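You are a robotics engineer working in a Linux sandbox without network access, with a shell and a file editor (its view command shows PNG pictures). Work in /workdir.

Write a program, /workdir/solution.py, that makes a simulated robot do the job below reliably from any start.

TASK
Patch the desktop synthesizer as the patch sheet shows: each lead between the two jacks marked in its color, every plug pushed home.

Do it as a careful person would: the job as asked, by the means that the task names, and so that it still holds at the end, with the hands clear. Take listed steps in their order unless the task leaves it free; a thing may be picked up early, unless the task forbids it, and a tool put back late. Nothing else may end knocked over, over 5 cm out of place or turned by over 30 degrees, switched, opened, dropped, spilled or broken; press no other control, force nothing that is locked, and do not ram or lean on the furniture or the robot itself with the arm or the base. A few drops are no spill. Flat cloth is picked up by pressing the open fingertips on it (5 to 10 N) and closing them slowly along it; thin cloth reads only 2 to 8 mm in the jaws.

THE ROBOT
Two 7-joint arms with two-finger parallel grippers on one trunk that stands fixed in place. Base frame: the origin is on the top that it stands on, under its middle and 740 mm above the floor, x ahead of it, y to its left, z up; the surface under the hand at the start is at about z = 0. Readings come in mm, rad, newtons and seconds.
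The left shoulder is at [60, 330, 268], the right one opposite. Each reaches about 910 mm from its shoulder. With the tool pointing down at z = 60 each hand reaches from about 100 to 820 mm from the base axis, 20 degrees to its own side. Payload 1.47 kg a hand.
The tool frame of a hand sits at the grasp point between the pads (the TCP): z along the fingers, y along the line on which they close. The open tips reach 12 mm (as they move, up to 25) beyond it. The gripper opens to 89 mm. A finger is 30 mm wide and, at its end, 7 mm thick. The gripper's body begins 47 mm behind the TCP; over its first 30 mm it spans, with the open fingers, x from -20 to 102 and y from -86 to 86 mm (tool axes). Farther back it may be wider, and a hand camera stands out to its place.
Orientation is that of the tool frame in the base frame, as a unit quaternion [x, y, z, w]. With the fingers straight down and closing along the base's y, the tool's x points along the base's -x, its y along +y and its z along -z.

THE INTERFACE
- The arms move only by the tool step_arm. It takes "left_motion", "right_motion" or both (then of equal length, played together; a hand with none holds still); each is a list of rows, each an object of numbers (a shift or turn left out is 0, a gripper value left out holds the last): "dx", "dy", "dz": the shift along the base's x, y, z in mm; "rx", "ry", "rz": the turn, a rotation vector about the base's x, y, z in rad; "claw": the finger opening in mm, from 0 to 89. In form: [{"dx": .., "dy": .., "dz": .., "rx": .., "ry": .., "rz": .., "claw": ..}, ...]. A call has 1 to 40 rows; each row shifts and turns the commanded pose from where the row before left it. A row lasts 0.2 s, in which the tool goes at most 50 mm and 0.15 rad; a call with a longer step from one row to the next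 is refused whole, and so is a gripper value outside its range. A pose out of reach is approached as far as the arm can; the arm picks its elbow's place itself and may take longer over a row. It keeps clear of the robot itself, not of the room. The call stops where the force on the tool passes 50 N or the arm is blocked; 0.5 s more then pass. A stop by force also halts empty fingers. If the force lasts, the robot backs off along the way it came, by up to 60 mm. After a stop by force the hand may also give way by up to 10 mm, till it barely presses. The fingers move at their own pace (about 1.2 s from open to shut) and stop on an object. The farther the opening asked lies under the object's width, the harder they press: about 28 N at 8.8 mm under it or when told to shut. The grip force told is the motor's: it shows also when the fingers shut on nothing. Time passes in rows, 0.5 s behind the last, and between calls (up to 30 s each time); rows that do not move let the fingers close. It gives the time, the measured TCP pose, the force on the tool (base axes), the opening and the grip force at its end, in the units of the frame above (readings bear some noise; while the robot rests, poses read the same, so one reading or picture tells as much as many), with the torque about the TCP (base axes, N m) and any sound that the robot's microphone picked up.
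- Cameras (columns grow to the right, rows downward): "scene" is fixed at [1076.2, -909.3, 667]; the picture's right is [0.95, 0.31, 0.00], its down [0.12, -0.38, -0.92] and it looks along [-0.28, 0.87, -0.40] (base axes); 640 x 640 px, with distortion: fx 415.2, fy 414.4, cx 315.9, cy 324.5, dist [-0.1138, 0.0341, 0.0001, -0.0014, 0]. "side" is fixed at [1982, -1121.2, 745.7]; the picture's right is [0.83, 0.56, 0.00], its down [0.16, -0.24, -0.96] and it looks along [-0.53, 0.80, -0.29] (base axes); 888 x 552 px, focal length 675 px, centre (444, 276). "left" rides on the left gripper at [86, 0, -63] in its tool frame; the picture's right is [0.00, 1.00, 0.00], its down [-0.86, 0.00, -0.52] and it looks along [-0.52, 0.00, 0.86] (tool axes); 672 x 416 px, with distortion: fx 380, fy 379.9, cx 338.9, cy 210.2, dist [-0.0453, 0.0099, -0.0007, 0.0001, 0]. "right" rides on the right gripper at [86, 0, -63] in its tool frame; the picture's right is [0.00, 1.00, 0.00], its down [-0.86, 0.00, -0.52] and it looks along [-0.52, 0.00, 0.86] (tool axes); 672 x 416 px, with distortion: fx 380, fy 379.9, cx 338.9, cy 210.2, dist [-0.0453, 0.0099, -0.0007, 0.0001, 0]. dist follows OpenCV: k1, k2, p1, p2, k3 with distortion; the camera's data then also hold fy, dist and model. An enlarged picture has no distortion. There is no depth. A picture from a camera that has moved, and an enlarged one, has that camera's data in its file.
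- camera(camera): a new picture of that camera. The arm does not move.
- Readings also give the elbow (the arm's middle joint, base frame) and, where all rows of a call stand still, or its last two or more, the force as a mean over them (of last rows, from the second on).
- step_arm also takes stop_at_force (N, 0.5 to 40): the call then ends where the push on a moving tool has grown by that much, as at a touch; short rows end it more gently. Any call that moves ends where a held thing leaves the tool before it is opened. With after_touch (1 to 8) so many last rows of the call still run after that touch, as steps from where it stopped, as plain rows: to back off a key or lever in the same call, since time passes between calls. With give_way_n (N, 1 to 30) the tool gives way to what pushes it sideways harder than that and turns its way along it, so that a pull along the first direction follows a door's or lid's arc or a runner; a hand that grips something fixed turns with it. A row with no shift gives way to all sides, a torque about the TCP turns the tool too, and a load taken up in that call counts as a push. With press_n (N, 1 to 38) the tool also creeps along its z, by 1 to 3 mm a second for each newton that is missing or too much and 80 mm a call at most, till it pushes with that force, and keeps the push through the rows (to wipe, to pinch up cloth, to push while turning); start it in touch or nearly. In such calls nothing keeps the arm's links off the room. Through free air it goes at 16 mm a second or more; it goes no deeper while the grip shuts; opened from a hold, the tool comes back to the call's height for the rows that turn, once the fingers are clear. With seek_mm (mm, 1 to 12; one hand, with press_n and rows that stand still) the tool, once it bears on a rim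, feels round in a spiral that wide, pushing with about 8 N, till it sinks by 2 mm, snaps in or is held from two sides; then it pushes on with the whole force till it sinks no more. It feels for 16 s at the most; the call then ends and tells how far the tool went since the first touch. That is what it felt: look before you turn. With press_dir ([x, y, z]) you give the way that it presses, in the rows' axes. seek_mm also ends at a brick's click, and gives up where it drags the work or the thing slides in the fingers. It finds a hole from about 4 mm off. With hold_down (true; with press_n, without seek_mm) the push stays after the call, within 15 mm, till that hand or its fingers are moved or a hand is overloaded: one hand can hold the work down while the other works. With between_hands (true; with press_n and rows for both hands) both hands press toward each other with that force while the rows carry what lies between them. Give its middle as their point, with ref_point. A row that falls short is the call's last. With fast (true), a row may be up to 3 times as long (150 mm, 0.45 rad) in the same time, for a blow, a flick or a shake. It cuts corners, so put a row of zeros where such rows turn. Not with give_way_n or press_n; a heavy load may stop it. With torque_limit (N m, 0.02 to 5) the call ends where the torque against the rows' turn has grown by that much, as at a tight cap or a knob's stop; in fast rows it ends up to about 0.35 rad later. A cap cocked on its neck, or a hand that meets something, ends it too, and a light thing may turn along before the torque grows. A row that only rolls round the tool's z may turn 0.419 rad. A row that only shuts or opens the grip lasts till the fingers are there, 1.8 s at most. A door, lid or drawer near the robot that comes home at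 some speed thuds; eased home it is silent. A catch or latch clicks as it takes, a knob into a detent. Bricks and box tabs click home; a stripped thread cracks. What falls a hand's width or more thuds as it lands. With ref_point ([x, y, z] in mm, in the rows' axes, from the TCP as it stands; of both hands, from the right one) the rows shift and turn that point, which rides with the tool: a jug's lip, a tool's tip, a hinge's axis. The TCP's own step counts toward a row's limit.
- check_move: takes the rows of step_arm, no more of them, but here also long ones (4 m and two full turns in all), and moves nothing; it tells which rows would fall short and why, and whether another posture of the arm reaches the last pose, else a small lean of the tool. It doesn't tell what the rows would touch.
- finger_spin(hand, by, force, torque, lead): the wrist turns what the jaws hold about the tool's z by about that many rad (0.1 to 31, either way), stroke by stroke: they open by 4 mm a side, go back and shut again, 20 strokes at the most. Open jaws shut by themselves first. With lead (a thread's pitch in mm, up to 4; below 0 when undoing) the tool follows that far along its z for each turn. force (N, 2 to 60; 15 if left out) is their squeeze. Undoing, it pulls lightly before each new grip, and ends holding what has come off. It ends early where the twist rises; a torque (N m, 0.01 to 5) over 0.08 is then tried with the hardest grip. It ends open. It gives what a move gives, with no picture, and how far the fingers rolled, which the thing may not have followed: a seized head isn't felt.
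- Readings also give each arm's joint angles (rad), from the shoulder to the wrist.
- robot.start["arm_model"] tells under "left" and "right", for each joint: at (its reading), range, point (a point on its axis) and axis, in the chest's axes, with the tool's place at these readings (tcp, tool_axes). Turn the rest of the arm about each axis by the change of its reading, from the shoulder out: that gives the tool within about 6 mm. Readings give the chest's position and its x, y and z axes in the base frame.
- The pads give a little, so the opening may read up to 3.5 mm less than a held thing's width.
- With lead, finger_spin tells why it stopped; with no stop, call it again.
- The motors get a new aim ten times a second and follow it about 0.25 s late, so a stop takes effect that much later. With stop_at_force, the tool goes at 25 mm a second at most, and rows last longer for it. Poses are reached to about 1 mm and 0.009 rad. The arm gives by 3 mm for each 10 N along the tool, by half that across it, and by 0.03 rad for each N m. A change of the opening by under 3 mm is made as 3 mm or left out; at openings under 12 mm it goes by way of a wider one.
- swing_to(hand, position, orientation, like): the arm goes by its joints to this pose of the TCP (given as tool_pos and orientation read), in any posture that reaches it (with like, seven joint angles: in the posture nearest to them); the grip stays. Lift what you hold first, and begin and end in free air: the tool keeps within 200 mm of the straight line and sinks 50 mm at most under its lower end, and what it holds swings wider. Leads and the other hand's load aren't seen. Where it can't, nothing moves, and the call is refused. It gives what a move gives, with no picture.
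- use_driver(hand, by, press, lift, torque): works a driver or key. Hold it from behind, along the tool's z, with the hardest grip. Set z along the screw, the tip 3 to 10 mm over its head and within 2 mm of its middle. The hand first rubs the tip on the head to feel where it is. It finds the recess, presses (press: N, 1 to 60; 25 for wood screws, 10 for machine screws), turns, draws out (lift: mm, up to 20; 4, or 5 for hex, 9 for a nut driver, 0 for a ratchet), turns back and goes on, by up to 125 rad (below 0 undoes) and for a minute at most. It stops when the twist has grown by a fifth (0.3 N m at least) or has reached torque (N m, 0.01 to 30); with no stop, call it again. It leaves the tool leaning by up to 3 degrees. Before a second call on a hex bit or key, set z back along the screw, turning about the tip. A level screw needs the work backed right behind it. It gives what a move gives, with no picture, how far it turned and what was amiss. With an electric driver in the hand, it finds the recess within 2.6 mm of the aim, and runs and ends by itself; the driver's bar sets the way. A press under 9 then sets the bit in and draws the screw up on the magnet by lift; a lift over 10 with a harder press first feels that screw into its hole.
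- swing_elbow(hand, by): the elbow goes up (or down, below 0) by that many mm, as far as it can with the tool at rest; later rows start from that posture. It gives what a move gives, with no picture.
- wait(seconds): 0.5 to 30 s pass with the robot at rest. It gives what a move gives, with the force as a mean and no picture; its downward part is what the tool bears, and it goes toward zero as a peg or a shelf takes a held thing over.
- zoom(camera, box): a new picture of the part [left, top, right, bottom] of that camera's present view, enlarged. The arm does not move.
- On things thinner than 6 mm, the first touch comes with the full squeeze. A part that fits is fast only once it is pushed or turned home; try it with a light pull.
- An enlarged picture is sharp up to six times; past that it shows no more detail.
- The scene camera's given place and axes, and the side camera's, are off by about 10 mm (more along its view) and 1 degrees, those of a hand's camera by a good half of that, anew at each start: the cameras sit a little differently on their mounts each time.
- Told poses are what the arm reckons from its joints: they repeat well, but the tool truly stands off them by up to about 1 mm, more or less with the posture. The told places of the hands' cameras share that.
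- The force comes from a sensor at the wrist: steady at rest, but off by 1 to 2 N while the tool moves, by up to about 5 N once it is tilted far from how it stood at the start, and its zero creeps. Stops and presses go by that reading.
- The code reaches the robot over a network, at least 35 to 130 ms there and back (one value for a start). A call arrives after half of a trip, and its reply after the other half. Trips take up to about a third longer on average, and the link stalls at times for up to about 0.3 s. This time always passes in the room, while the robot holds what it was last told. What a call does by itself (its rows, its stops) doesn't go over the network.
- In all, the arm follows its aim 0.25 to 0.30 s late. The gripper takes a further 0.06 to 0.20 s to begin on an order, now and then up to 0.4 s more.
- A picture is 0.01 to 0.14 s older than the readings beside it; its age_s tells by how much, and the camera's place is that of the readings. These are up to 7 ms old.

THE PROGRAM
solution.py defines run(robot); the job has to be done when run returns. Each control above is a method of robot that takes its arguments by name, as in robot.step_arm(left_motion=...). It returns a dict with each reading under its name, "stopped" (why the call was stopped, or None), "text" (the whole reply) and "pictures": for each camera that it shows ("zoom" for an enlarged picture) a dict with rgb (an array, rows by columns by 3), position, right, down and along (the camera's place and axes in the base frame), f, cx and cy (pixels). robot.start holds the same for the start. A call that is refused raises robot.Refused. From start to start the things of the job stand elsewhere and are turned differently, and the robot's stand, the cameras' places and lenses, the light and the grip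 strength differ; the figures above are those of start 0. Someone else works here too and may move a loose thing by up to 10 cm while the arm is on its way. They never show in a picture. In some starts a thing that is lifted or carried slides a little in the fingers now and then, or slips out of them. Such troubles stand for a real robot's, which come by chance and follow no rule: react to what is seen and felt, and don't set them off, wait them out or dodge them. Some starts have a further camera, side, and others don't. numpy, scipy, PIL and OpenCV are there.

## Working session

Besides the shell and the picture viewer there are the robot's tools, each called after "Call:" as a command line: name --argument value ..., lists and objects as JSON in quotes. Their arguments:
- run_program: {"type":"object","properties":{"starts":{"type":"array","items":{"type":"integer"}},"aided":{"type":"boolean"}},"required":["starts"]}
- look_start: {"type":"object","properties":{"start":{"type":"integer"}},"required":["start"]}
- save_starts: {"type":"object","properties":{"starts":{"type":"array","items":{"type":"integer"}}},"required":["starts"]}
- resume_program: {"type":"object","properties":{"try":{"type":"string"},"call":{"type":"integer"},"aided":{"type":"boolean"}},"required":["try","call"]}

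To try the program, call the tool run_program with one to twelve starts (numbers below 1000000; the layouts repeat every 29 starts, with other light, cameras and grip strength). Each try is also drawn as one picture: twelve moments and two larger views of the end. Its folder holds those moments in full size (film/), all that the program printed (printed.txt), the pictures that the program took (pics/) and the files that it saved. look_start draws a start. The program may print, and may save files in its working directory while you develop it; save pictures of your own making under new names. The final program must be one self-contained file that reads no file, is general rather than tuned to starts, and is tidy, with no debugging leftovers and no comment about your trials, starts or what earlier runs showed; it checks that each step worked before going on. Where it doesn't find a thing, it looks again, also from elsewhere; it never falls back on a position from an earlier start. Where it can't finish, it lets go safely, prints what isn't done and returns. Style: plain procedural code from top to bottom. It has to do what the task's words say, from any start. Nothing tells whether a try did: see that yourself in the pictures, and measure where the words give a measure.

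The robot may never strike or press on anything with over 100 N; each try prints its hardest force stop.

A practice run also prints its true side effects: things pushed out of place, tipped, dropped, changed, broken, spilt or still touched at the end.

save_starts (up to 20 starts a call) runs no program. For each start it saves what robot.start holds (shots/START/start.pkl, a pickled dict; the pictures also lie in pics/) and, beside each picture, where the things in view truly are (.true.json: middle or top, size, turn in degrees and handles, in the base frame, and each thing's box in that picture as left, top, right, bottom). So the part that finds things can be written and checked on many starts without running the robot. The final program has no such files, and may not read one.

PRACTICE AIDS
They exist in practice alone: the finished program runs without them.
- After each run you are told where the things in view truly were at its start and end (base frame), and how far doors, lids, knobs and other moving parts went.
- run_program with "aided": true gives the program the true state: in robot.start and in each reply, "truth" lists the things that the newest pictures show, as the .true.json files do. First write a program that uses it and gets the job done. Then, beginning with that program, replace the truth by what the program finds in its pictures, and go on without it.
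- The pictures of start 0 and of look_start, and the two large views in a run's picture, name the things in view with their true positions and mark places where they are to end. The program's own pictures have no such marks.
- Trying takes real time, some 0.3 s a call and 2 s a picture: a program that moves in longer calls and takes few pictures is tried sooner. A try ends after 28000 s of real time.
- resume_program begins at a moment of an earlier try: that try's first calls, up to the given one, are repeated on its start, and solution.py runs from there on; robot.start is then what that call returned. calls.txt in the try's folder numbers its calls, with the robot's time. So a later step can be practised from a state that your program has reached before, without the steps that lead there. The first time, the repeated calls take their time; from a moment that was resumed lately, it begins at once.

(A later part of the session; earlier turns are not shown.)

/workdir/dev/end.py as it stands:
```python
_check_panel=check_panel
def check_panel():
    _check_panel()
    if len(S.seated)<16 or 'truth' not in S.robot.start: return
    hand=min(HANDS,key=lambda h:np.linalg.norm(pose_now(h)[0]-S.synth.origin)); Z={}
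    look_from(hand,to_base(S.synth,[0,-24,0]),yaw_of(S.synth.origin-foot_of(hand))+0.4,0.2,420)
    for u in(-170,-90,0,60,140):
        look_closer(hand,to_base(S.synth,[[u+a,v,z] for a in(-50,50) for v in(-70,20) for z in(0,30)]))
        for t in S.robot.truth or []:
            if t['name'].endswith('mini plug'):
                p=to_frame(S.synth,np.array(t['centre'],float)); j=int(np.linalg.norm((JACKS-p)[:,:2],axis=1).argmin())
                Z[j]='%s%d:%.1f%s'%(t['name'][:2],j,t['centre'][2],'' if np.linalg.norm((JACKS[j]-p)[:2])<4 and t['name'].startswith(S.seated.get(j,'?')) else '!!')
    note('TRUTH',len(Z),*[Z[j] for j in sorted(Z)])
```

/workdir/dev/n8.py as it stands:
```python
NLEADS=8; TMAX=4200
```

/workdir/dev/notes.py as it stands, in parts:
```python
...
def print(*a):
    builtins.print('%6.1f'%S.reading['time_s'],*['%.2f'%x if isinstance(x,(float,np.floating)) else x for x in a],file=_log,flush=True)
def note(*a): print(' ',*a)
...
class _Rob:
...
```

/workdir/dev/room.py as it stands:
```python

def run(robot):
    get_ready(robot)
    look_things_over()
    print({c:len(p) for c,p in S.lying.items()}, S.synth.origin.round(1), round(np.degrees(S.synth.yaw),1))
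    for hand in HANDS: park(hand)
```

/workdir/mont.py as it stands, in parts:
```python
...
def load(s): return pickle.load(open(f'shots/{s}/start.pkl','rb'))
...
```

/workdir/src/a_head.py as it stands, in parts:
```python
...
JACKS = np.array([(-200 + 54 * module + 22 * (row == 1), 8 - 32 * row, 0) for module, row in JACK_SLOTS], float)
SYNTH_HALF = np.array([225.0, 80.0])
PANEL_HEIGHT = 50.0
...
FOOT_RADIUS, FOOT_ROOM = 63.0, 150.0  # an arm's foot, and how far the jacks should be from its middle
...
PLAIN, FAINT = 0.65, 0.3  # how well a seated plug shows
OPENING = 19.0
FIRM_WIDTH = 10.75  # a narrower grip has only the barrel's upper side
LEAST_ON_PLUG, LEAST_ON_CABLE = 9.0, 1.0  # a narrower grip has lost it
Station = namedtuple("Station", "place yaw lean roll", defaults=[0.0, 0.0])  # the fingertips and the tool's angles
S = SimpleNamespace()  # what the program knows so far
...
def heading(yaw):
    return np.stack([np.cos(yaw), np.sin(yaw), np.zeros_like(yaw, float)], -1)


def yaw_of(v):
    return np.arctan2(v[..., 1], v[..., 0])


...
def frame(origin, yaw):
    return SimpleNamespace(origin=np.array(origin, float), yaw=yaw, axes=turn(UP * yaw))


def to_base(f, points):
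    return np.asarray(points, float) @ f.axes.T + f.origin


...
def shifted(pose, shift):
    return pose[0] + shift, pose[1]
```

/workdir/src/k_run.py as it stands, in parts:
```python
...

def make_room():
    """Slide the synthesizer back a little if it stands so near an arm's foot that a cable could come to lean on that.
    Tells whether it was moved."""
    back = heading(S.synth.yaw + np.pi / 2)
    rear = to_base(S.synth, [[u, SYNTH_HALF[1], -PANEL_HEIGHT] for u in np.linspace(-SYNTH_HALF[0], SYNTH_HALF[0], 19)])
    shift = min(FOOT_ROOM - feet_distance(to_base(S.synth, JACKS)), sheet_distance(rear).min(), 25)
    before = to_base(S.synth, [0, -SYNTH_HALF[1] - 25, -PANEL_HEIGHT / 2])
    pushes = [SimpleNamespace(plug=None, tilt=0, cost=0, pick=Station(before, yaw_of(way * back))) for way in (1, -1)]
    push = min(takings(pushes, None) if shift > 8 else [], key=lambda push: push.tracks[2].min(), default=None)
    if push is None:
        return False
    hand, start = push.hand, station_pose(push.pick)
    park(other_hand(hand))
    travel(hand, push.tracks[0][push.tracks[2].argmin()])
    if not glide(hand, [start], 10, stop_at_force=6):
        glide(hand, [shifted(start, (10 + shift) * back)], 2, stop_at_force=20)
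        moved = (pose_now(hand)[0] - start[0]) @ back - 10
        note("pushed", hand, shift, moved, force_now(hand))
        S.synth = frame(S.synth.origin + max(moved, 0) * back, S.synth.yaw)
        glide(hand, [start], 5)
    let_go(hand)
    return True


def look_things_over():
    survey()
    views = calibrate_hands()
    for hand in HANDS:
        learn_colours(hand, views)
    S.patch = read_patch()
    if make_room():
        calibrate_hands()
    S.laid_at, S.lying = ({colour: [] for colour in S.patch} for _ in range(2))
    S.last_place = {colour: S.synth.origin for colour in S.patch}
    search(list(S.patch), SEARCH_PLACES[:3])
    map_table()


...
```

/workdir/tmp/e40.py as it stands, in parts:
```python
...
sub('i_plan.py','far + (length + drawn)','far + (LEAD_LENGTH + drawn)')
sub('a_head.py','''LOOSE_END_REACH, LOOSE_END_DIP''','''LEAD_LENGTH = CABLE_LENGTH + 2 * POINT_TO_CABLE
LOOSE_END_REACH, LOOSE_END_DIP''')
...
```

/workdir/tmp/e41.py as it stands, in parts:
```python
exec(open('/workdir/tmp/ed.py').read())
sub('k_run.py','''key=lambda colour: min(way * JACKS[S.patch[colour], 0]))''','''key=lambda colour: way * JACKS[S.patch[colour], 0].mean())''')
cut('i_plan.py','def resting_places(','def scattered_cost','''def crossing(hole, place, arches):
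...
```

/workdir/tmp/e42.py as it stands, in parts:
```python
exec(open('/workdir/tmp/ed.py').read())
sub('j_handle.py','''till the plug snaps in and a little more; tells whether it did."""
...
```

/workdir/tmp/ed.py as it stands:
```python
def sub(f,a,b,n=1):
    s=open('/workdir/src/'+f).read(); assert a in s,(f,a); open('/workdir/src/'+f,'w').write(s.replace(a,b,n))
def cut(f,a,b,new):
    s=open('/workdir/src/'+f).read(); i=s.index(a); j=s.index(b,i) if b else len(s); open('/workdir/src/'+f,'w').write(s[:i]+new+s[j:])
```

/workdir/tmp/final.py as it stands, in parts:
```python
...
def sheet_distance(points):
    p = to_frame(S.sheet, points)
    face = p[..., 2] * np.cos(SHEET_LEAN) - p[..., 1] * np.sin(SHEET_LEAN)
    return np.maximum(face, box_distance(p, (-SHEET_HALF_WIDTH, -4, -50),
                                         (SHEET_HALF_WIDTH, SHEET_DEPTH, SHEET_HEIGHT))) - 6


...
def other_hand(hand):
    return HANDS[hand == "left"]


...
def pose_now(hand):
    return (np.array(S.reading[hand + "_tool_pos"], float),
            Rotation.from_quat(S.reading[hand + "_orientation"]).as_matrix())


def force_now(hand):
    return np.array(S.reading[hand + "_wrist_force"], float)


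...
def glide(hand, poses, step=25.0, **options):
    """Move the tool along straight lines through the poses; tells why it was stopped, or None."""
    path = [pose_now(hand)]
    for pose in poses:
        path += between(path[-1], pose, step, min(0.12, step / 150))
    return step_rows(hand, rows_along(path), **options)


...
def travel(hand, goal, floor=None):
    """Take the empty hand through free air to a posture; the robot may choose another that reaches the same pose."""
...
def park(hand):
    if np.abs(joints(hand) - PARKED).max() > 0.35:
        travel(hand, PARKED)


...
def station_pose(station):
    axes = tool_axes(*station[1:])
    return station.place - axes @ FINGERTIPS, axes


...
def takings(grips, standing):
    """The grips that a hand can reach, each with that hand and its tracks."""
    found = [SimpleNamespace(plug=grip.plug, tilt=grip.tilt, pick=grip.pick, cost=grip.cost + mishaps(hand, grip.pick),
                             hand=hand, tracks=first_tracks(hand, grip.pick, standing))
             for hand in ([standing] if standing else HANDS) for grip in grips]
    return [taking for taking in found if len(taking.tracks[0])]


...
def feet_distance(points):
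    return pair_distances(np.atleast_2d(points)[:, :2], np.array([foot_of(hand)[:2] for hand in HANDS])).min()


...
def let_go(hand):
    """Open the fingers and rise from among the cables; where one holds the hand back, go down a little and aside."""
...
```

Call:
run_program --starts '[349,354,374,344]' --aided true

```text
start 349: the program ran to its end; ended at 317 s after 215 calls; force stops 0; side effects: none; picture: runs/038_start349/film.png
truly, at the start (base frame, mm): red mini lead middle [151.0, 140.0, 11.0]; red mini plug middle [-2.0, 148.0, 14.0], turned 84.0 degrees; red mini plug middle [304.0, 131.0, 14.0], turned -96.0 degrees; orange mini lead middle [154.0, 204.0, 11.0]; orange mini plug middle [1.0, 212.0, 14.0], turned 84.0 degrees; orange mini plug middle [308.0, 195.0, 14.0], turned -96.0 degrees; yellow mini lead middle [169.0, -490.0, 11.0]; yellow mini plug middle [16.0, -485.0, 14.0], turned 86.0 degrees; yellow mini plug middle [322.0, -495.0, 14.0], turned -94.0 degrees; green mini lead middle [153.0, 172.0, 11.0]; green mini plug middle [-1.0, 180.0, 14.0], turned 84.0 degrees; green mini plug middle [306.0, 163.0, 14.0], turned -96.0 degrees; blue mini lead middle [167.0, -554.0, 11.0]; blue mini plug middle [14.0, -549.0, 14.0], turned 86.0 degrees; blue mini plug middle [320.0, -559.0, 14.0], turned -94.0 degrees; purple mini lead middle [149.0, 108.0, 11.0]
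truly, at the end (base frame, mm): red mini lead middle [151.0, 140.0, 11.0]; red mini plug middle [-2.0, 148.0, 14.0], turned 84.0 degrees; red mini plug middle [304.0, 131.0, 14.0], turned -96.0 degrees; orange mini lead middle [154.0, 204.0, 11.0]; orange mini plug middle [1.0, 212.0, 14.0], turned 84.0 degrees; orange mini plug middle [308.0, 195.0, 14.0], turned -96.0 degrees; yellow mini lead middle [169.0, -490.0, 11.0]; yellow mini plug middle [16.0, -485.0, 14.0], turned 86.0 degrees; yellow mini plug middle [322.0, -495.0, 14.0], turned -94.0 degrees; green mini lead middle [153.0, 172.0, 11.0]; green mini plug middle [-1.0, 180.0, 14.0], turned 84.0 degrees; green mini plug middle [306.0, 163.0, 14.0], turned -96.0 degrees; blue mini lead middle [167.0, -554.0, 11.0]; blue mini plug middle [14.0, -549.0, 14.0], turned 86.0 degrees; blue mini plug middle [320.0, -559.0, 14.0], turned -94.0 degrees; purple mini lead middle [149.0, 108.0, 11.0]

start 354: the program ran to its end; ended at 320 s after 218 calls; force stops 0; side effects: none; picture: runs/038_start354/film.png
truly, at the start (base frame, mm): red mini lead middle [150.0, 123.0, 11.0]; red mini plug middle [-4.0, 122.0, 14.0], turned 88.0 degrees; red mini plug middle [303.0, 123.0, 14.0], turned -93.0 degrees; orange mini lead middle [150.0, 187.0, 11.0]; orange mini plug middle [-4.0, 186.0, 14.0], turned 88.0 degrees; yellow mini lead middle [165.0, -484.0, 11.0]; yellow mini plug middle [318.0, -484.0, 14.0], turned -92.0 degrees; green mini lead middle [150.0, 155.0, 11.0]; green mini plug middle [-4.0, 154.0, 14.0], turned 88.0 degrees; green mini plug middle [303.0, 155.0, 14.0], turned -92.0 degrees; blue mini lead middle [165.0, -548.0, 11.0]; purple mini lead middle [150.0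, 91.0, 11.0]; purple mini plug middle [-4.0, 90.0, 14.0], turned 88.0 degrees; purple mini plug middle [303.0, 91.0, 14.0], turned -92.0 degrees; pink mini lead middle [165.0, -516.0, 11.0]; pink mini plug middle [11.0, -516.0, 14.0], turned 88.0 degrees
truly, at the end (base frame, mm): red mini lead middle [150.0, 123.0, 11.0]; red mini plug middle [-4.0, 122.0, 14.0], turned 88.0 degrees; red mini plug middle [303.0, 123.0, 14.0], turned -93.0 degrees; orange mini lead middle [150.0, 187.0, 11.0]; orange mini plug middle [-4.0, 186.0, 14.0], turned 88.0 degrees; orange mini plug middle [303.0, 187.0, 14.0], turned -92.0 degrees; yellow mini lead middle [165.0, -484.0, 11.0]; yellow mini plug middle [11.0, -484.0, 14.0], turned 88.0 degrees; yellow mini plug middle [318.0, -484.0, 14.0], turned -92.0 degrees; green mini lead middle [150.0, 155.0, 11.0]; green mini plug middle [-4.0, 154.0, 14.0], turned 88.0 degrees; green mini plug middle [303.0, 155.0, 14.0], turned -92.0 degrees; blue mini lead middle [165.0, -548.0, 11.0]; blue mini plug middle [11.0, -548.0, 14.0], turned 88.0 degrees; blue mini plug middle [318.0, -548.0, 14.0], turned -92.0 degrees; purple mini lead middle [150.0, 91.0, 11.0]

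start 374: the program ran to its end; ended at 367 s after 245 calls; force stops 0; side effects: none; picture: runs/038_start374/film.png
truly, at the start (base frame, mm): red mini lead middle [147.0, 142.0, 11.0]; red mini plug middle [-6.0, 148.0, 14.0], turned 85.0 degrees; red mini plug middle [300.0, 135.0, 14.0], turned -95.0 degrees; orange mini lead middle [150.0, 205.0, 11.0]; orange mini plug middle [-4.0, 212.0, 14.0], turned 85.0 degrees; orange mini plug middle [303.0, 199.0, 14.0], turned -95.0 degrees; yellow mini lead middle [169.0, -479.0, 11.0]; yellow mini plug middle [15.0, -470.0, 14.0], turned 85.0 degrees; yellow mini plug middle [322.0, -487.0, 14.0], turned -95.0 degrees; green mini lead middle [148.0, 174.0, 11.0]; green mini plug middle [-5.0, 180.0, 14.0], turned 85.0 degrees; green mini plug middle [302.0, 167.0, 14.0], turned -95.0 degrees; blue mini lead middle [165.0, -542.0, 11.0]; blue mini plug middle [12.0, -534.0, 14.0], turned 85.0 degrees; blue mini plug middle [319.0, -551.0, 14.0], turned -96.0 degrees; purple mini lead middle [146.0, 110.0, 11.0]
truly, at the end (base frame, mm): red mini lead middle [147.0, 142.0, 11.0]; red mini plug middle [-6.0, 148.0, 14.0], turned 85.0 degrees; red mini plug middle [300.0, 135.0, 14.0], turned -95.0 degrees; orange mini lead middle [150.0, 205.0, 11.0]; orange mini plug middle [-4.0, 212.0, 14.0], turned 85.0 degrees; orange mini plug middle [303.0, 199.0, 14.0], turned -95.0 degrees; yellow mini lead middle [169.0, -479.0, 11.0]; yellow mini plug middle [15.0, -470.0, 14.0], turned 85.0 degrees; yellow mini plug middle [322.0, -487.0, 14.0], turned -95.0 degrees; green mini lead middle [148.0, 174.0, 11.0]; green mini plug middle [-5.0, 180.0, 14.0], turned 85.0 degrees; green mini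 plug middle [302.0, 167.0, 14.0], turned -95.0 degrees; blue mini lead middle [165.0, -542.0, 11.0]; blue mini plug middle [12.0, -534.0, 14.0], turned 85.0 degrees; blue mini plug middle [319.0, -551.0, 14.0], turned -96.0 degrees; purple mini lead middle [146.0, 110.0, 11.0]

start 344: the program ran to its end; ended at 332 s after 236 calls; force stops 0; side effects: none; picture: runs/038_start344/film.png
truly, at the start (base frame, mm): red mini lead middle [156.0, 444.0, 11.0]; red mini plug middle [3.0, 449.0, 14.0], turned 85.0 degrees; red mini plug middle [310.0, 439.0, 14.0], turned -95.0 degrees; orange mini lead middle [158.0, 508.0, 11.0]; orange mini plug middle [5.0, 513.0, 14.0], turned 86.0 degrees; orange mini plug middle [312.0, 503.0, 14.0], turned -94.0 degrees; yellow mini lead middle [165.0, -184.0, 11.0]; yellow mini plug middle [11.0, -184.0, 14.0], turned 88.0 degrees; yellow mini plug middle [318.0, -184.0, 14.0], turned -92.0 degrees; green mini lead middle [157.0, 476.0, 11.0]; green mini plug middle [4.0, 481.0, 14.0], turned 86.0 degrees; green mini plug middle [311.0, 471.0, 14.0], turned -94.0 degrees; blue mini lead middle [165.0, -248.0, 11.0]; blue mini plug middle [11.0, -248.0, 14.0], turned 88.0 degrees; blue mini plug middle [318.0, -248.0, 14.0], turned -92.0 degrees; purple mini lead middle [155.0, 412.0, 11.0]
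truly, at the end (base frame, mm): red mini lead middle [156.0, 444.0, 11.0]; red mini plug middle [3.0, 449.0, 14.0], turned 85.0 degrees; red mini plug middle [310.0, 439.0, 14.0], turned -95.0 degrees; orange mini lead middle [158.0, 508.0, 11.0]; orange mini plug middle [5.0, 513.0, 14.0], turned 86.0 degrees; orange mini plug middle [312.0, 503.0, 14.0], turned -94.0 degrees; yellow mini lead middle [165.0, -184.0, 11.0]; yellow mini plug middle [11.0, -184.0, 14.0], turned 88.0 degrees; yellow mini plug middle [318.0, -184.0, 14.0], turned -92.0 degrees; green mini lead middle [157.0, 476.0, 11.0]; green mini plug middle [4.0, 481.0, 14.0], turned 86.0 degrees; green mini plug middle [311.0, 471.0, 14.0], turned -94.0 degrees; blue mini lead middle [165.0, -248.0, 11.0]; blue mini plug middle [11.0, -248.0, 14.0], turned 88.0 degrees; blue mini plug middle [318.0, -248.0, 14.0], turned -92.0 degrees; purple mini lead middle [155.0, 412.0, 11.0]
```

```bash
cd /workdir && for s in 349 354 374 344; do grep -v found runs/038_start$s/log.txt | cut -c1-170; done
```

```text
 107.0   calibrated 14 [ 234.7 -190.5   50. ] [-0.5  2.1  1.1 -5.8 -2.  -1.1] [-2.2  2.4 -2.8 -9.9  5.9 -7.3] own 0.30
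 147.1   pushed left 22.62 0.07 [-1.1 -0.2  0. ]
 246.5   calibrated 14 [ 234.8 -190.6   50. ] [-0.5  2.1  1.1 -5.9 -1.4 -2.7] [-2.1  2.5 -2.8 -9.7  5.5 -9.2] own 0.35
 297.7 {'red': 2, 'yellow': 2, 'orange': 2, 'green': 2, 'pink': 2, 'blue': 2, 'purple': 2, 'white': 2} [ 234.8 -190.6   50. ] 273.80
 113.4   calibrated 14 [ 240.4 -178.8   50. ] [-0.9  0.9 -2.5  3.4 -7.3  3.4] [ 3.5 -3.3 -1.5  4.9 -2.1  7.7] own 0.38
 149.6   pushed left 12.52 0.50 [-17.1   2.3   2.3]
 153.1   hooked 0 [ -0. -95. -17.] F [-3.2  0.5  0.7] the force on the tool changed by as much as was asked; the c
 153.1   == hooked 0 real 182 cpu 8
 249.3   calibrated 14 [ 240.4 -178.7   50. ] [-0.9  0.9 -2.5  3.3 -7.3  3.3] [ 3.4 -3.3 -1.5  5.2 -2.   7.5] own 0.38
 300.9 {'red': 2, 'yellow': 2, 'orange': 2, 'green': 2, 'pink': 2, 'blue': 2, 'purple': 2, 'white': 2} [ 240.4 -178.7   50. ] 268.60
 114.1   calibrated 14 [ 234.1 -178.4   50. ] [ 0.9  0.3 -4.6 -3.2 -3.1  2.9] [-5.1 -1.6  0.8 -6.9 14.7 -4.8] own 0.35
 152.9   pushed left 23.33 -0.36 [-1.2  0.1  0.4]
 249.2   calibrated 14 [ 234.1 -178.4   50. ] [ 1.   0.5 -4.6 -3.  -3.6  3.6] [-5.1 -1.5  0.9 -6.8 14.8 -4.1] own 0.39
 326.0   refused [15.  1. -5. 16. -1. 13.  7.] [20.  1. -5. 16. -1. 13.  9.]
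 328.0   refused [16.  1. -3. 16. -1. 13.  8.] [20.  1. -5. 16. -1. 13.  9.]
 355.5 {'red': 2, 'yellow': 2, 'orange': 2, 'green': 2, 'pink': 2, 'blue': 2, 'purple': 2, 'white': 2} [ 234.1 -178.4   50. ] 272.70
 102.5   calibrated 14 [234.4 105.5  50. ] [-7.2  0.5 -3.  -1.  -1.4 -3.4] [ -5.7   2.5  -5.8 -13.6   6.8  -5.1] own 0.37
 133.2   pushed right 22.38 0.34 [-0.2 -0.1  0.1]
 232.6   calibrated 14 [234.3 105.6  50. ] [-7.4  0.5 -3.1 -1.1 -1.1 -4.3] [ -6.    2.7  -5.9 -13.    7.6  -5.4] own 0.39
 319.2 {'red': 2, 'yellow': 2, 'orange': 2, 'green': 2, 'pink': 2, 'blue': 2, 'purple': 2, 'white': 2} [234.3 105.6  50. ] 267.90
```

```bash
cd /workdir && grep -H " synth " runs/*/log.txt | cut -c1-140 | awk '{print}' | head -30; python3 - <<'E'
import json,glob
f=sorted(glob.glob('/workdir/shots/1/*/*.true.json')+glob.glob('/workdir/shots/1/*.true.json'))
for x in f:
    d=json.load(open(x)); d=d if isinstance(d,list) else d.get('things',d)
    for t in d:
        if 'synth' in t['name']: print(t); raise SystemExit
E
```

```text
runs/020_start0/log.txt: 596.7   synth moved [-7.5 -1.4 -0. ] 5 15
runs/020_start1/log.txt: 627.4   synth moved [8.2 1.2 0. ] 3 17
runs/026_start30/log.txt: 826.7   synth moved [-22.2  42.9   0. ] 0 14
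runs/026_start33/log.txt: 947.2   synth moved [-21.5 -46.1   0. ] 0 12
runs/031_start303/log.txt:2577.3   synth 12 12 [0. 0. 0.] 0.00
runs/031_start303/log.txt:2693.7   synth 11 11 [0. 0. 0.] 0.00
runs/031_start303/log.txt:2792.5   synth 12 12 [0. 0. 0.] 0.00
runs/031_start303/log.txt:3033.1   synth 12 12 [0. 0. 0.] 0.00
runs/035_start349/log.txt:2296.5   synth 11 19 [5.6 2.3 0. ] 2.22
```

```bash
cd /workdir && python3 - <<'E'
exec(open('/workdir/tmp/ed.py').read())
sub('k_run.py','2, stop_at_force=20)','2, stop_at_force=38)')
sub('k_run.py','''        glide(hand, [start], 5)
''','''        glide(hand, [shifted(start, -5 * back)], 5)
''')
E
cat >> dev/room.py <<'E'

_run2=run
def run(robot):
    try: _run2(_Rob(robot))
    except Exception:
        import traceback; print(traceback.format_exc())
def search(*a): pass
def map_table(): pass
E
./d.sh dev/n8.py dev/fast.py dev/room.py
```

```text
(no output)
```

Call:
run_program --starts '[349,374,344]' --aided true

```text
start 349: the program ran to its end; ended at 264 s after 186 calls; force stops 0; side effects: none; picture: runs/039_start349/film.png
truly, at the start (base frame, mm): red mini lead middle [151.0, 140.0, 11.0]; red mini plug middle [-2.0, 148.0, 14.0], turned 84.0 degrees; red mini plug middle [304.0, 131.0, 14.0], turned -96.0 degrees; orange mini lead middle [154.0, 204.0, 11.0]; orange mini plug middle [1.0, 212.0, 14.0], turned 84.0 degrees; orange mini plug middle [308.0, 195.0, 14.0], turned -96.0 degrees; yellow mini lead middle [169.0, -490.0, 11.0]; yellow mini plug middle [16.0, -485.0, 14.0], turned 86.0 degrees; yellow mini plug middle [322.0, -495.0, 14.0], turned -94.0 degrees; green mini lead middle [153.0, 172.0, 11.0]; green mini plug middle [-1.0, 180.0, 14.0], turned 84.0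 degrees; green mini plug middle [306.0, 163.0, 14.0], turned -96.0 degrees; blue mini lead middle [167.0, -554.0, 11.0]; blue mini plug middle [14.0, -549.0, 14.0], turned 86.0 degrees; blue mini plug middle [320.0, -559.0, 14.0], turned -94.0 degrees; purple mini lead middle [149.0, 108.0, 11.0]
truly, at the end (base frame, mm): red mini lead middle [151.0, 140.0, 11.0]; red mini plug middle [-2.0, 148.0, 14.0], turned 84.0 degrees; red mini plug middle [304.0, 131.0, 14.0], turned -96.0 degrees; orange mini lead middle [154.0, 204.0, 11.0]; orange mini plug middle [1.0, 212.0, 14.0], turned 84.0 degrees; orange mini plug middle [308.0, 195.0, 14.0], turned -96.0 degrees; yellow mini lead middle [169.0, -490.0, 11.0]; yellow mini plug middle [16.0, -485.0, 14.0], turned 86.0 degrees; yellow mini plug middle [322.0, -495.0, 14.0], turned -94.0 degrees; green mini lead middle [153.0, 172.0, 11.0]; green mini plug middle [-1.0, 180.0, 14.0], turned 84.0 degrees; green mini plug middle [306.0, 163.0, 14.0], turned -96.0 degrees; blue mini lead middle [167.0, -554.0, 11.0]; blue mini plug middle [14.0, -549.0, 14.0], turned 86.0 degrees; blue mini plug middle [320.0, -559.0, 14.0], turned -94.0 degrees; purple mini lead middle [149.0, 108.0, 11.0]

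start 374: the program ran to its end; ended at 255 s after 186 calls; force stops 0; side effects: none; picture: runs/039_start374/film.png
truly, at the start (base frame, mm): red mini lead middle [147.0, 142.0, 11.0]; red mini plug middle [-6.0, 148.0, 14.0], turned 85.0 degrees; red mini plug middle [300.0, 135.0, 14.0], turned -95.0 degrees; orange mini lead middle [150.0, 205.0, 11.0]; orange mini plug middle [-4.0, 212.0, 14.0], turned 85.0 degrees; orange mini plug middle [303.0, 199.0, 14.0], turned -95.0 degrees; yellow mini lead middle [169.0, -479.0, 11.0]; yellow mini plug middle [15.0, -470.0, 14.0], turned 85.0 degrees; yellow mini plug middle [322.0, -487.0, 14.0], turned -95.0 degrees; green mini lead middle [148.0, 174.0, 11.0]; green mini plug middle [-5.0, 180.0, 14.0], turned 85.0 degrees; green mini plug middle [302.0, 167.0, 14.0], turned -95.0 degrees; blue mini lead middle [165.0, -542.0, 11.0]; blue mini plug middle [12.0, -534.0, 14.0], turned 85.0 degrees; blue mini plug middle [319.0, -551.0, 14.0], turned -96.0 degrees; purple mini lead middle [146.0, 110.0, 11.0]
truly, at the end (base frame, mm): red mini lead middle [147.0, 142.0, 11.0]; red mini plug middle [-6.0, 148.0, 14.0], turned 85.0 degrees; red mini plug middle [300.0, 135.0, 14.0], turned -95.0 degrees; orange mini lead middle [150.0, 205.0, 11.0]; orange mini plug middle [-4.0, 212.0, 14.0], turned 85.0 degrees; orange mini plug middle [303.0, 199.0, 14.0], turned -95.0 degrees; yellow mini lead middle [169.0, -479.0, 11.0]; yellow mini plug middle [15.0, -470.0, 14.0], turned 85.0 degrees; yellow mini plug middle [322.0, -487.0, 14.0], turned -95.0 degrees; green mini lead middle [148.0, 174.0, 11.0]; green mini plug middle [-5.0, 180.0, 14.0], turned 85.0 degrees; green mini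 plug middle [302.0, 167.0, 14.0], turned -95.0 degrees; blue mini lead middle [165.0, -542.0, 11.0]; blue mini plug middle [12.0, -534.0, 14.0], turned 85.0 degrees; blue mini plug middle [319.0, -551.0, 14.0], turned -96.0 degrees; purple mini lead middle [146.0, 110.0, 11.0]

start 344: the program ran to its end; ended at 246 s after 186 calls; force stops 0; side effects: none; picture: runs/039_start344/film.png
truly, at the start (base frame, mm): red mini lead middle [156.0, 444.0, 11.0]; red mini plug middle [3.0, 449.0, 14.0], turned 85.0 degrees; red mini plug middle [310.0, 439.0, 14.0], turned -95.0 degrees; orange mini lead middle [158.0, 508.0, 11.0]; orange mini plug middle [5.0, 513.0, 14.0], turned 86.0 degrees; orange mini plug middle [312.0, 503.0, 14.0], turned -94.0 degrees; yellow mini lead middle [165.0, -184.0, 11.0]; yellow mini plug middle [11.0, -184.0, 14.0], turned 88.0 degrees; yellow mini plug middle [318.0, -184.0, 14.0], turned -92.0 degrees; green mini lead middle [157.0, 476.0, 11.0]; green mini plug middle [4.0, 481.0, 14.0], turned 86.0 degrees; green mini plug middle [311.0, 471.0, 14.0], turned -94.0 degrees; blue mini lead middle [165.0, -248.0, 11.0]; blue mini plug middle [11.0, -248.0, 14.0], turned 88.0 degrees; blue mini plug middle [318.0, -248.0, 14.0], turned -92.0 degrees; purple mini lead middle [155.0, 412.0, 11.0]
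truly, at the end (base frame, mm): red mini lead middle [156.0, 444.0, 11.0]; red mini plug middle [3.0, 449.0, 14.0], turned 85.0 degrees; red mini plug middle [310.0, 439.0, 14.0], turned -95.0 degrees; orange mini lead middle [158.0, 508.0, 11.0]; orange mini plug middle [5.0, 513.0, 14.0], turned 86.0 degrees; orange mini plug middle [312.0, 503.0, 14.0], turned -94.0 degrees; yellow mini lead middle [165.0, -184.0, 11.0]; yellow mini plug middle [11.0, -184.0, 14.0], turned 88.0 degrees; yellow mini plug middle [318.0, -184.0, 14.0], turned -92.0 degrees; green mini lead middle [157.0, 476.0, 11.0]; green mini plug middle [4.0, 481.0, 14.0], turned 86.0 degrees; green mini plug middle [311.0, 471.0, 14.0], turned -94.0 degrees; blue mini lead middle [165.0, -248.0, 11.0]; blue mini plug middle [11.0, -248.0, 14.0], turned 88.0 degrees; blue mini plug middle [318.0, -248.0, 14.0], turned -92.0 degrees; purple mini lead middle [155.0, 412.0, 11.0]
```

```bash
cd /workdir && for s in 349 374 344; do grep -v found runs/039_start$s/log.txt | cut -c1-110; done
```

```text
 118.4   calibrated 14 [ 234.7 -190.5   50. ] [-0.5  2.2  1.1 -5.6 -1.7 -1.8] [-2.2  2.4 -2.9 -9.9  6.  -7.7] 
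 159.5   pushed left 22.52 6.74 [-18.9  -0.9   0.9]
 254.5   calibrated 14 [ 241.5 -190.4   50. ] [-0.6  2.1  1.1 -5.7 -1.5 -2.6] [-2.1  2.5 -2.8 -9.6  5.5 -9. ] 
 254.5 {'red': 0, 'yellow': 0, 'orange': 0, 'green': 0, 'pink': 0, 'blue': 0, 'purple': 0, 'white': 0} [ 241.5
 115.3   calibrated 14 [ 234.2 -178.4   50. ] [ 1.   0.3 -4.5 -3.3 -3.   2.9] [-5.1 -1.7  0.8 -6.8 14.9 -4.9] 
 154.8   pushed left 23.22 8.63 [-17.7  -1.2  -0.4]
 246.1   calibrated 14 [ 243.4 -177.8   50. ] [ 0.8  0.4 -4.6 -2.9 -2.8  2.6] [-5.2 -1.6  0.9 -7.1 15.3 -5.3] 
 246.1 {'red': 0, 'yellow': 0, 'orange': 0, 'green': 0, 'pink': 0, 'blue': 0, 'purple': 0, 'white': 0} [ 243.4
 108.0   calibrated 14 [234.3 105.4  50. ] [-7.2  0.6 -3.1 -1.1 -1.2 -3.8] [ -5.8   2.5  -5.7 -13.7   7.1  -5.
 139.4   pushed right 22.55 8.61 [-21.7   0.5   1.1]
 238.2   calibrated 14 [242.7 104.9  50. ] [-7.2  0.5 -3.1 -1.3 -1.4 -4. ] [ -5.9   2.8  -5.9 -12.9   7.2  -5.
 238.2 {'red': 0, 'yellow': 0, 'orange': 0, 'green': 0, 'pink': 0, 'blue': 0, 'purple': 0, 'white': 0} [242.7 
```

```bash
cd /workdir && python3 - <<'E'
exec(open('/workdir/tmp/ed.py').read())
cut('k_run.py','    if not glide(hand, [start], 10, stop_at_force=6):','    let_go(hand)\n    return True','''    if not glide(hand, [start], 10, stop_at_force=6):
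        for _ in range(4):
            stopped = glide(hand, [shifted(start, (10 + shift) * back)], 1.5, stop_at_force=38)
            moved = (pose_now(hand)[0] - start[0]) @ back - 10
            note("pushed", hand, shift, moved, force_now(hand), stopped)
            if moved > shift - 4 or stopped and moved < 2:
                break
        S.synth = frame(S.synth.origin + max(moved, 0) * back, S.synth.yaw)
        glide(hand, [shifted(start, -5 * back)], 5)
''')
E
./d.sh dev/n8.py dev/fast.py dev/room.py; grep -n -B2 -A6 "15[5-9]\.[0-9] s" runs/039_start349/calls.txt | head -14
```

```text
105-105 144.9 s swing_to
106-106 146.3 s swing_to
107:107 155.3 s step_arm
108:108 159.5 s step_arm
109-109 161.2 s step_arm
110-110 162.0 s step_arm
111-111 170.7 s step_arm
112-112 171.9 s step_arm
113-113 172.8 s step_arm
114-114 174.4 s swing_to
```

Call:
run_program --starts '[349,344]' --aided true

```text
start 349: the program ran to its end; ended at 260 s after 187 calls; force stops 0; side effects: none; picture: runs/040_start349/film.png
truly, at the start (base frame, mm): red mini lead middle [151.0, 140.0, 11.0]; red mini plug middle [-2.0, 148.0, 14.0], turned 84.0 degrees; red mini plug middle [304.0, 131.0, 14.0], turned -96.0 degrees; orange mini lead middle [154.0, 204.0, 11.0]; orange mini plug middle [1.0, 212.0, 14.0], turned 84.0 degrees; orange mini plug middle [308.0, 195.0, 14.0], turned -96.0 degrees; yellow mini lead middle [169.0, -490.0, 11.0]; yellow mini plug middle [16.0, -485.0, 14.0], turned 86.0 degrees; yellow mini plug middle [322.0, -495.0, 14.0], turned -94.0 degrees; green mini lead middle [153.0, 172.0, 11.0]; green mini plug middle [-1.0, 180.0, 14.0], turned 84.0 degrees; green mini plug middle [306.0, 163.0, 14.0], turned -96.0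 degrees; blue mini lead middle [167.0, -554.0, 11.0]; blue mini plug middle [14.0, -549.0, 14.0], turned 86.0 degrees; blue mini plug middle [320.0, -559.0, 14.0], turned -94.0 degrees; purple mini lead middle [149.0, 108.0, 11.0]
truly, at the end (base frame, mm): red mini lead middle [151.0, 140.0, 11.0]; red mini plug middle [-2.0, 148.0, 14.0], turned 84.0 degrees; red mini plug middle [304.0, 131.0, 14.0], turned -96.0 degrees; orange mini lead middle [154.0, 204.0, 11.0]; orange mini plug middle [1.0, 212.0, 14.0], turned 84.0 degrees; orange mini plug middle [308.0, 195.0, 14.0], turned -96.0 degrees; yellow mini lead middle [169.0, -490.0, 11.0]; yellow mini plug middle [16.0, -485.0, 14.0], turned 86.0 degrees; yellow mini plug middle [322.0, -495.0, 14.0], turned -94.0 degrees; green mini lead middle [153.0, 172.0, 11.0]; green mini plug middle [-1.0, 180.0, 14.0], turned 84.0 degrees; green mini plug middle [306.0, 163.0, 14.0], turned -96.0 degrees; blue mini lead middle [167.0, -554.0, 11.0]; blue mini plug middle [14.0, -549.0, 14.0], turned 86.0 degrees; blue mini plug middle [320.0, -559.0, 14.0], turned -94.0 degrees; purple mini lead middle [149.0, 108.0, 11.0]

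start 344: the program ran to its end; ended at 251 s after 189 calls; force stops 0; side effects: none; picture: runs/040_start344/film.png
truly, at the start (base frame, mm): red mini lead middle [156.0, 444.0, 11.0]; red mini plug middle [3.0, 449.0, 14.0], turned 85.0 degrees; red mini plug middle [310.0, 439.0, 14.0], turned -95.0 degrees; orange mini lead middle [158.0, 508.0, 11.0]; orange mini plug middle [5.0, 513.0, 14.0], turned 86.0 degrees; orange mini plug middle [312.0, 503.0, 14.0], turned -94.0 degrees; yellow mini lead middle [165.0, -184.0, 11.0]; yellow mini plug middle [11.0, -184.0, 14.0], turned 88.0 degrees; yellow mini plug middle [318.0, -184.0, 14.0], turned -92.0 degrees; green mini lead middle [157.0, 476.0, 11.0]; green mini plug middle [4.0, 481.0, 14.0], turned 86.0 degrees; green mini plug middle [311.0, 471.0, 14.0], turned -94.0 degrees; blue mini lead middle [165.0, -248.0, 11.0]; blue mini plug middle [11.0, -248.0, 14.0], turned 88.0 degrees; blue mini plug middle [318.0, -248.0, 14.0], turned -92.0 degrees; purple mini lead middle [155.0, 412.0, 11.0]
truly, at the end (base frame, mm): red mini lead middle [156.0, 444.0, 11.0]; red mini plug middle [3.0, 449.0, 14.0], turned 85.0 degrees; red mini plug middle [310.0, 439.0, 14.0], turned -95.0 degrees; orange mini lead middle [158.0, 508.0, 11.0]; orange mini plug middle [5.0, 513.0, 14.0], turned 86.0 degrees; orange mini plug middle [312.0, 503.0, 14.0], turned -94.0 degrees; yellow mini lead middle [165.0, -184.0, 11.0]; yellow mini plug middle [11.0, -184.0, 14.0], turned 88.0 degrees; yellow mini plug middle [318.0, -184.0, 14.0], turned -92.0 degrees; green mini lead middle [157.0, 476.0, 11.0]; green mini plug middle [4.0, 481.0, 14.0], turned 86.0 degrees; green mini plug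 middle [311.0, 471.0, 14.0], turned -94.0 degrees; blue mini lead middle [165.0, -248.0, 11.0]; blue mini plug middle [11.0, -248.0, 14.0], turned 88.0 degrees; blue mini plug middle [318.0, -248.0, 14.0], turned -92.0 degrees; purple mini lead middle [155.0, 412.0, 11.0]
```

```bash
cd /workdir && for s in 349 344; do grep -v found runs/040_start$s/log.txt | cut -c1-190; done
```

```text
 115.0   calibrated 14 [ 234.6 -190.5   50. ] [-0.5  2.2  1.1 -5.8 -2.  -0.7] [-2.1  2.5 -2.8 -9.6  5.3 -6.9] own 0.32
 155.7   pushed left 22.78 8.83 [-18.2  -1.4  -0.3] None
 158.3   pushed left 22.78 21.64 [-18.7  -0.9  -0.8] None
 251.5   calibrated 14 [ 255.9 -188.6   50. ] [-0.4  2.1  1.  -5.9 -1.8 -1.5] [-1.9  2.4 -2.9 -9.8  5.  -7.7] own 0.37
 251.5 {'red': 0, 'yellow': 0, 'orange': 0, 'green': 0, 'pink': 0, 'blue': 0, 'purple': 0, 'white': 0} [ 255.9 -188.6   50. ] 273.20
 107.9   calibrated 14 [234.3 105.4  50. ] [-7.2  0.5 -3.1 -1.1 -1.4 -3.6] [ -5.7   2.5  -5.7 -14.1   6.7  -5. ] own 0.36
 139.4   pushed right 22.46 10.48 [-17.8   1.2  -0.4] None
 141.9   pushed right 22.46 21.86 [-17.5  -0.5   0.2] None
 242.3   calibrated 14 [255.9 104.4  50. ] [-7.3  0.5 -3.  -1.2 -1.2 -4.8] [ -5.8   2.9  -5.9 -12.8   7.3  -5.7] own 0.44
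 242.3 {'red': 0, 'yellow': 0, 'orange': 0, 'green': 0, 'pink': 0, 'blue': 0, 'purple': 0, 'white': 0} [255.9 104.4  50. ] 268.40
```

```bash
cd /workdir && python3 - <<'E'
exec(open('/workdir/tmp/ed.py').read())
cut('k_run.py','def make_room():','def look_things_over():','''def shove(hand, way, gap, length):
    """Push slowly with the fingers, which stand that gap before a wall; the arm gives, so it takes several goes.
    Tells how far the wall went."""
    start, moved = pose_now(hand), 0
    for _ in range(4):
        stopped = glide(hand, [shifted(start, (gap + length) * way)], 1.5, stop_at_force=35)
        moved = max(0, (pose_now(hand)[0] - start[0]) @ way - gap)
        note("pushed", hand, length, moved, force_now(hand), stopped)
        if stopped or moved > length - 4:
            break
    glide(hand, [shifted(start, -5 * way)], 5)
    return moved


def make_room():
    """Slide the synthesizer back a little if it stands so near an arm's foot that a cable could come to lean on that.
    Tells whether it was tried."""
    back = heading(S.synth.yaw + np.pi / 2)
    rear = to_base(S.synth, [[u, SYNTH_HALF[1], -PANEL_HEIGHT] for u in np.linspace(-SYNTH_HALF[0], SYNTH_HALF[0], 19)])
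    length = min(FOOT_ROOM - feet_distance(to_base(S.synth, JACKS)), sheet_distance(rear).min(), 25)
    before = to_base(S.synth, [0, -SYNTH_HALF[1] - FINGER_HALF_WIDTH - 10, -PANEL_HEIGHT / 2])
    pushes = [SimpleNamespace(plug=None, tilt=0, cost=0, pick=Station(before, yaw_of(way))) for way in (back, -back)]
    push = min(takings(pushes, None) if length > 8 else [], key=lambda push: push.tracks[2].min(), default=None)
    if push is None:
        return False
    park(other_hand(push.hand))
    travel(push.hand, push.tracks[0][push.tracks[2].argmin()])
    if not glide(push.hand, [station_pose(push.pick)], 10, stop_at_force=6):
        S.synth = frame(S.synth.origin + shove(push.hand, back, 10, length) * back, S.synth.yaw)
    let_go(push.hand)
    return True


''')
sub('a_head.py','OPENING = 19.0\n','OPENING, FINGER_HALF_WIDTH = 19.0, 15.0\n')
E
cp -r src tmp/src_041; ./d.sh dev/n8.py dev/few.py dev/fast.py dev/end.py
```

```text
(no output)
```

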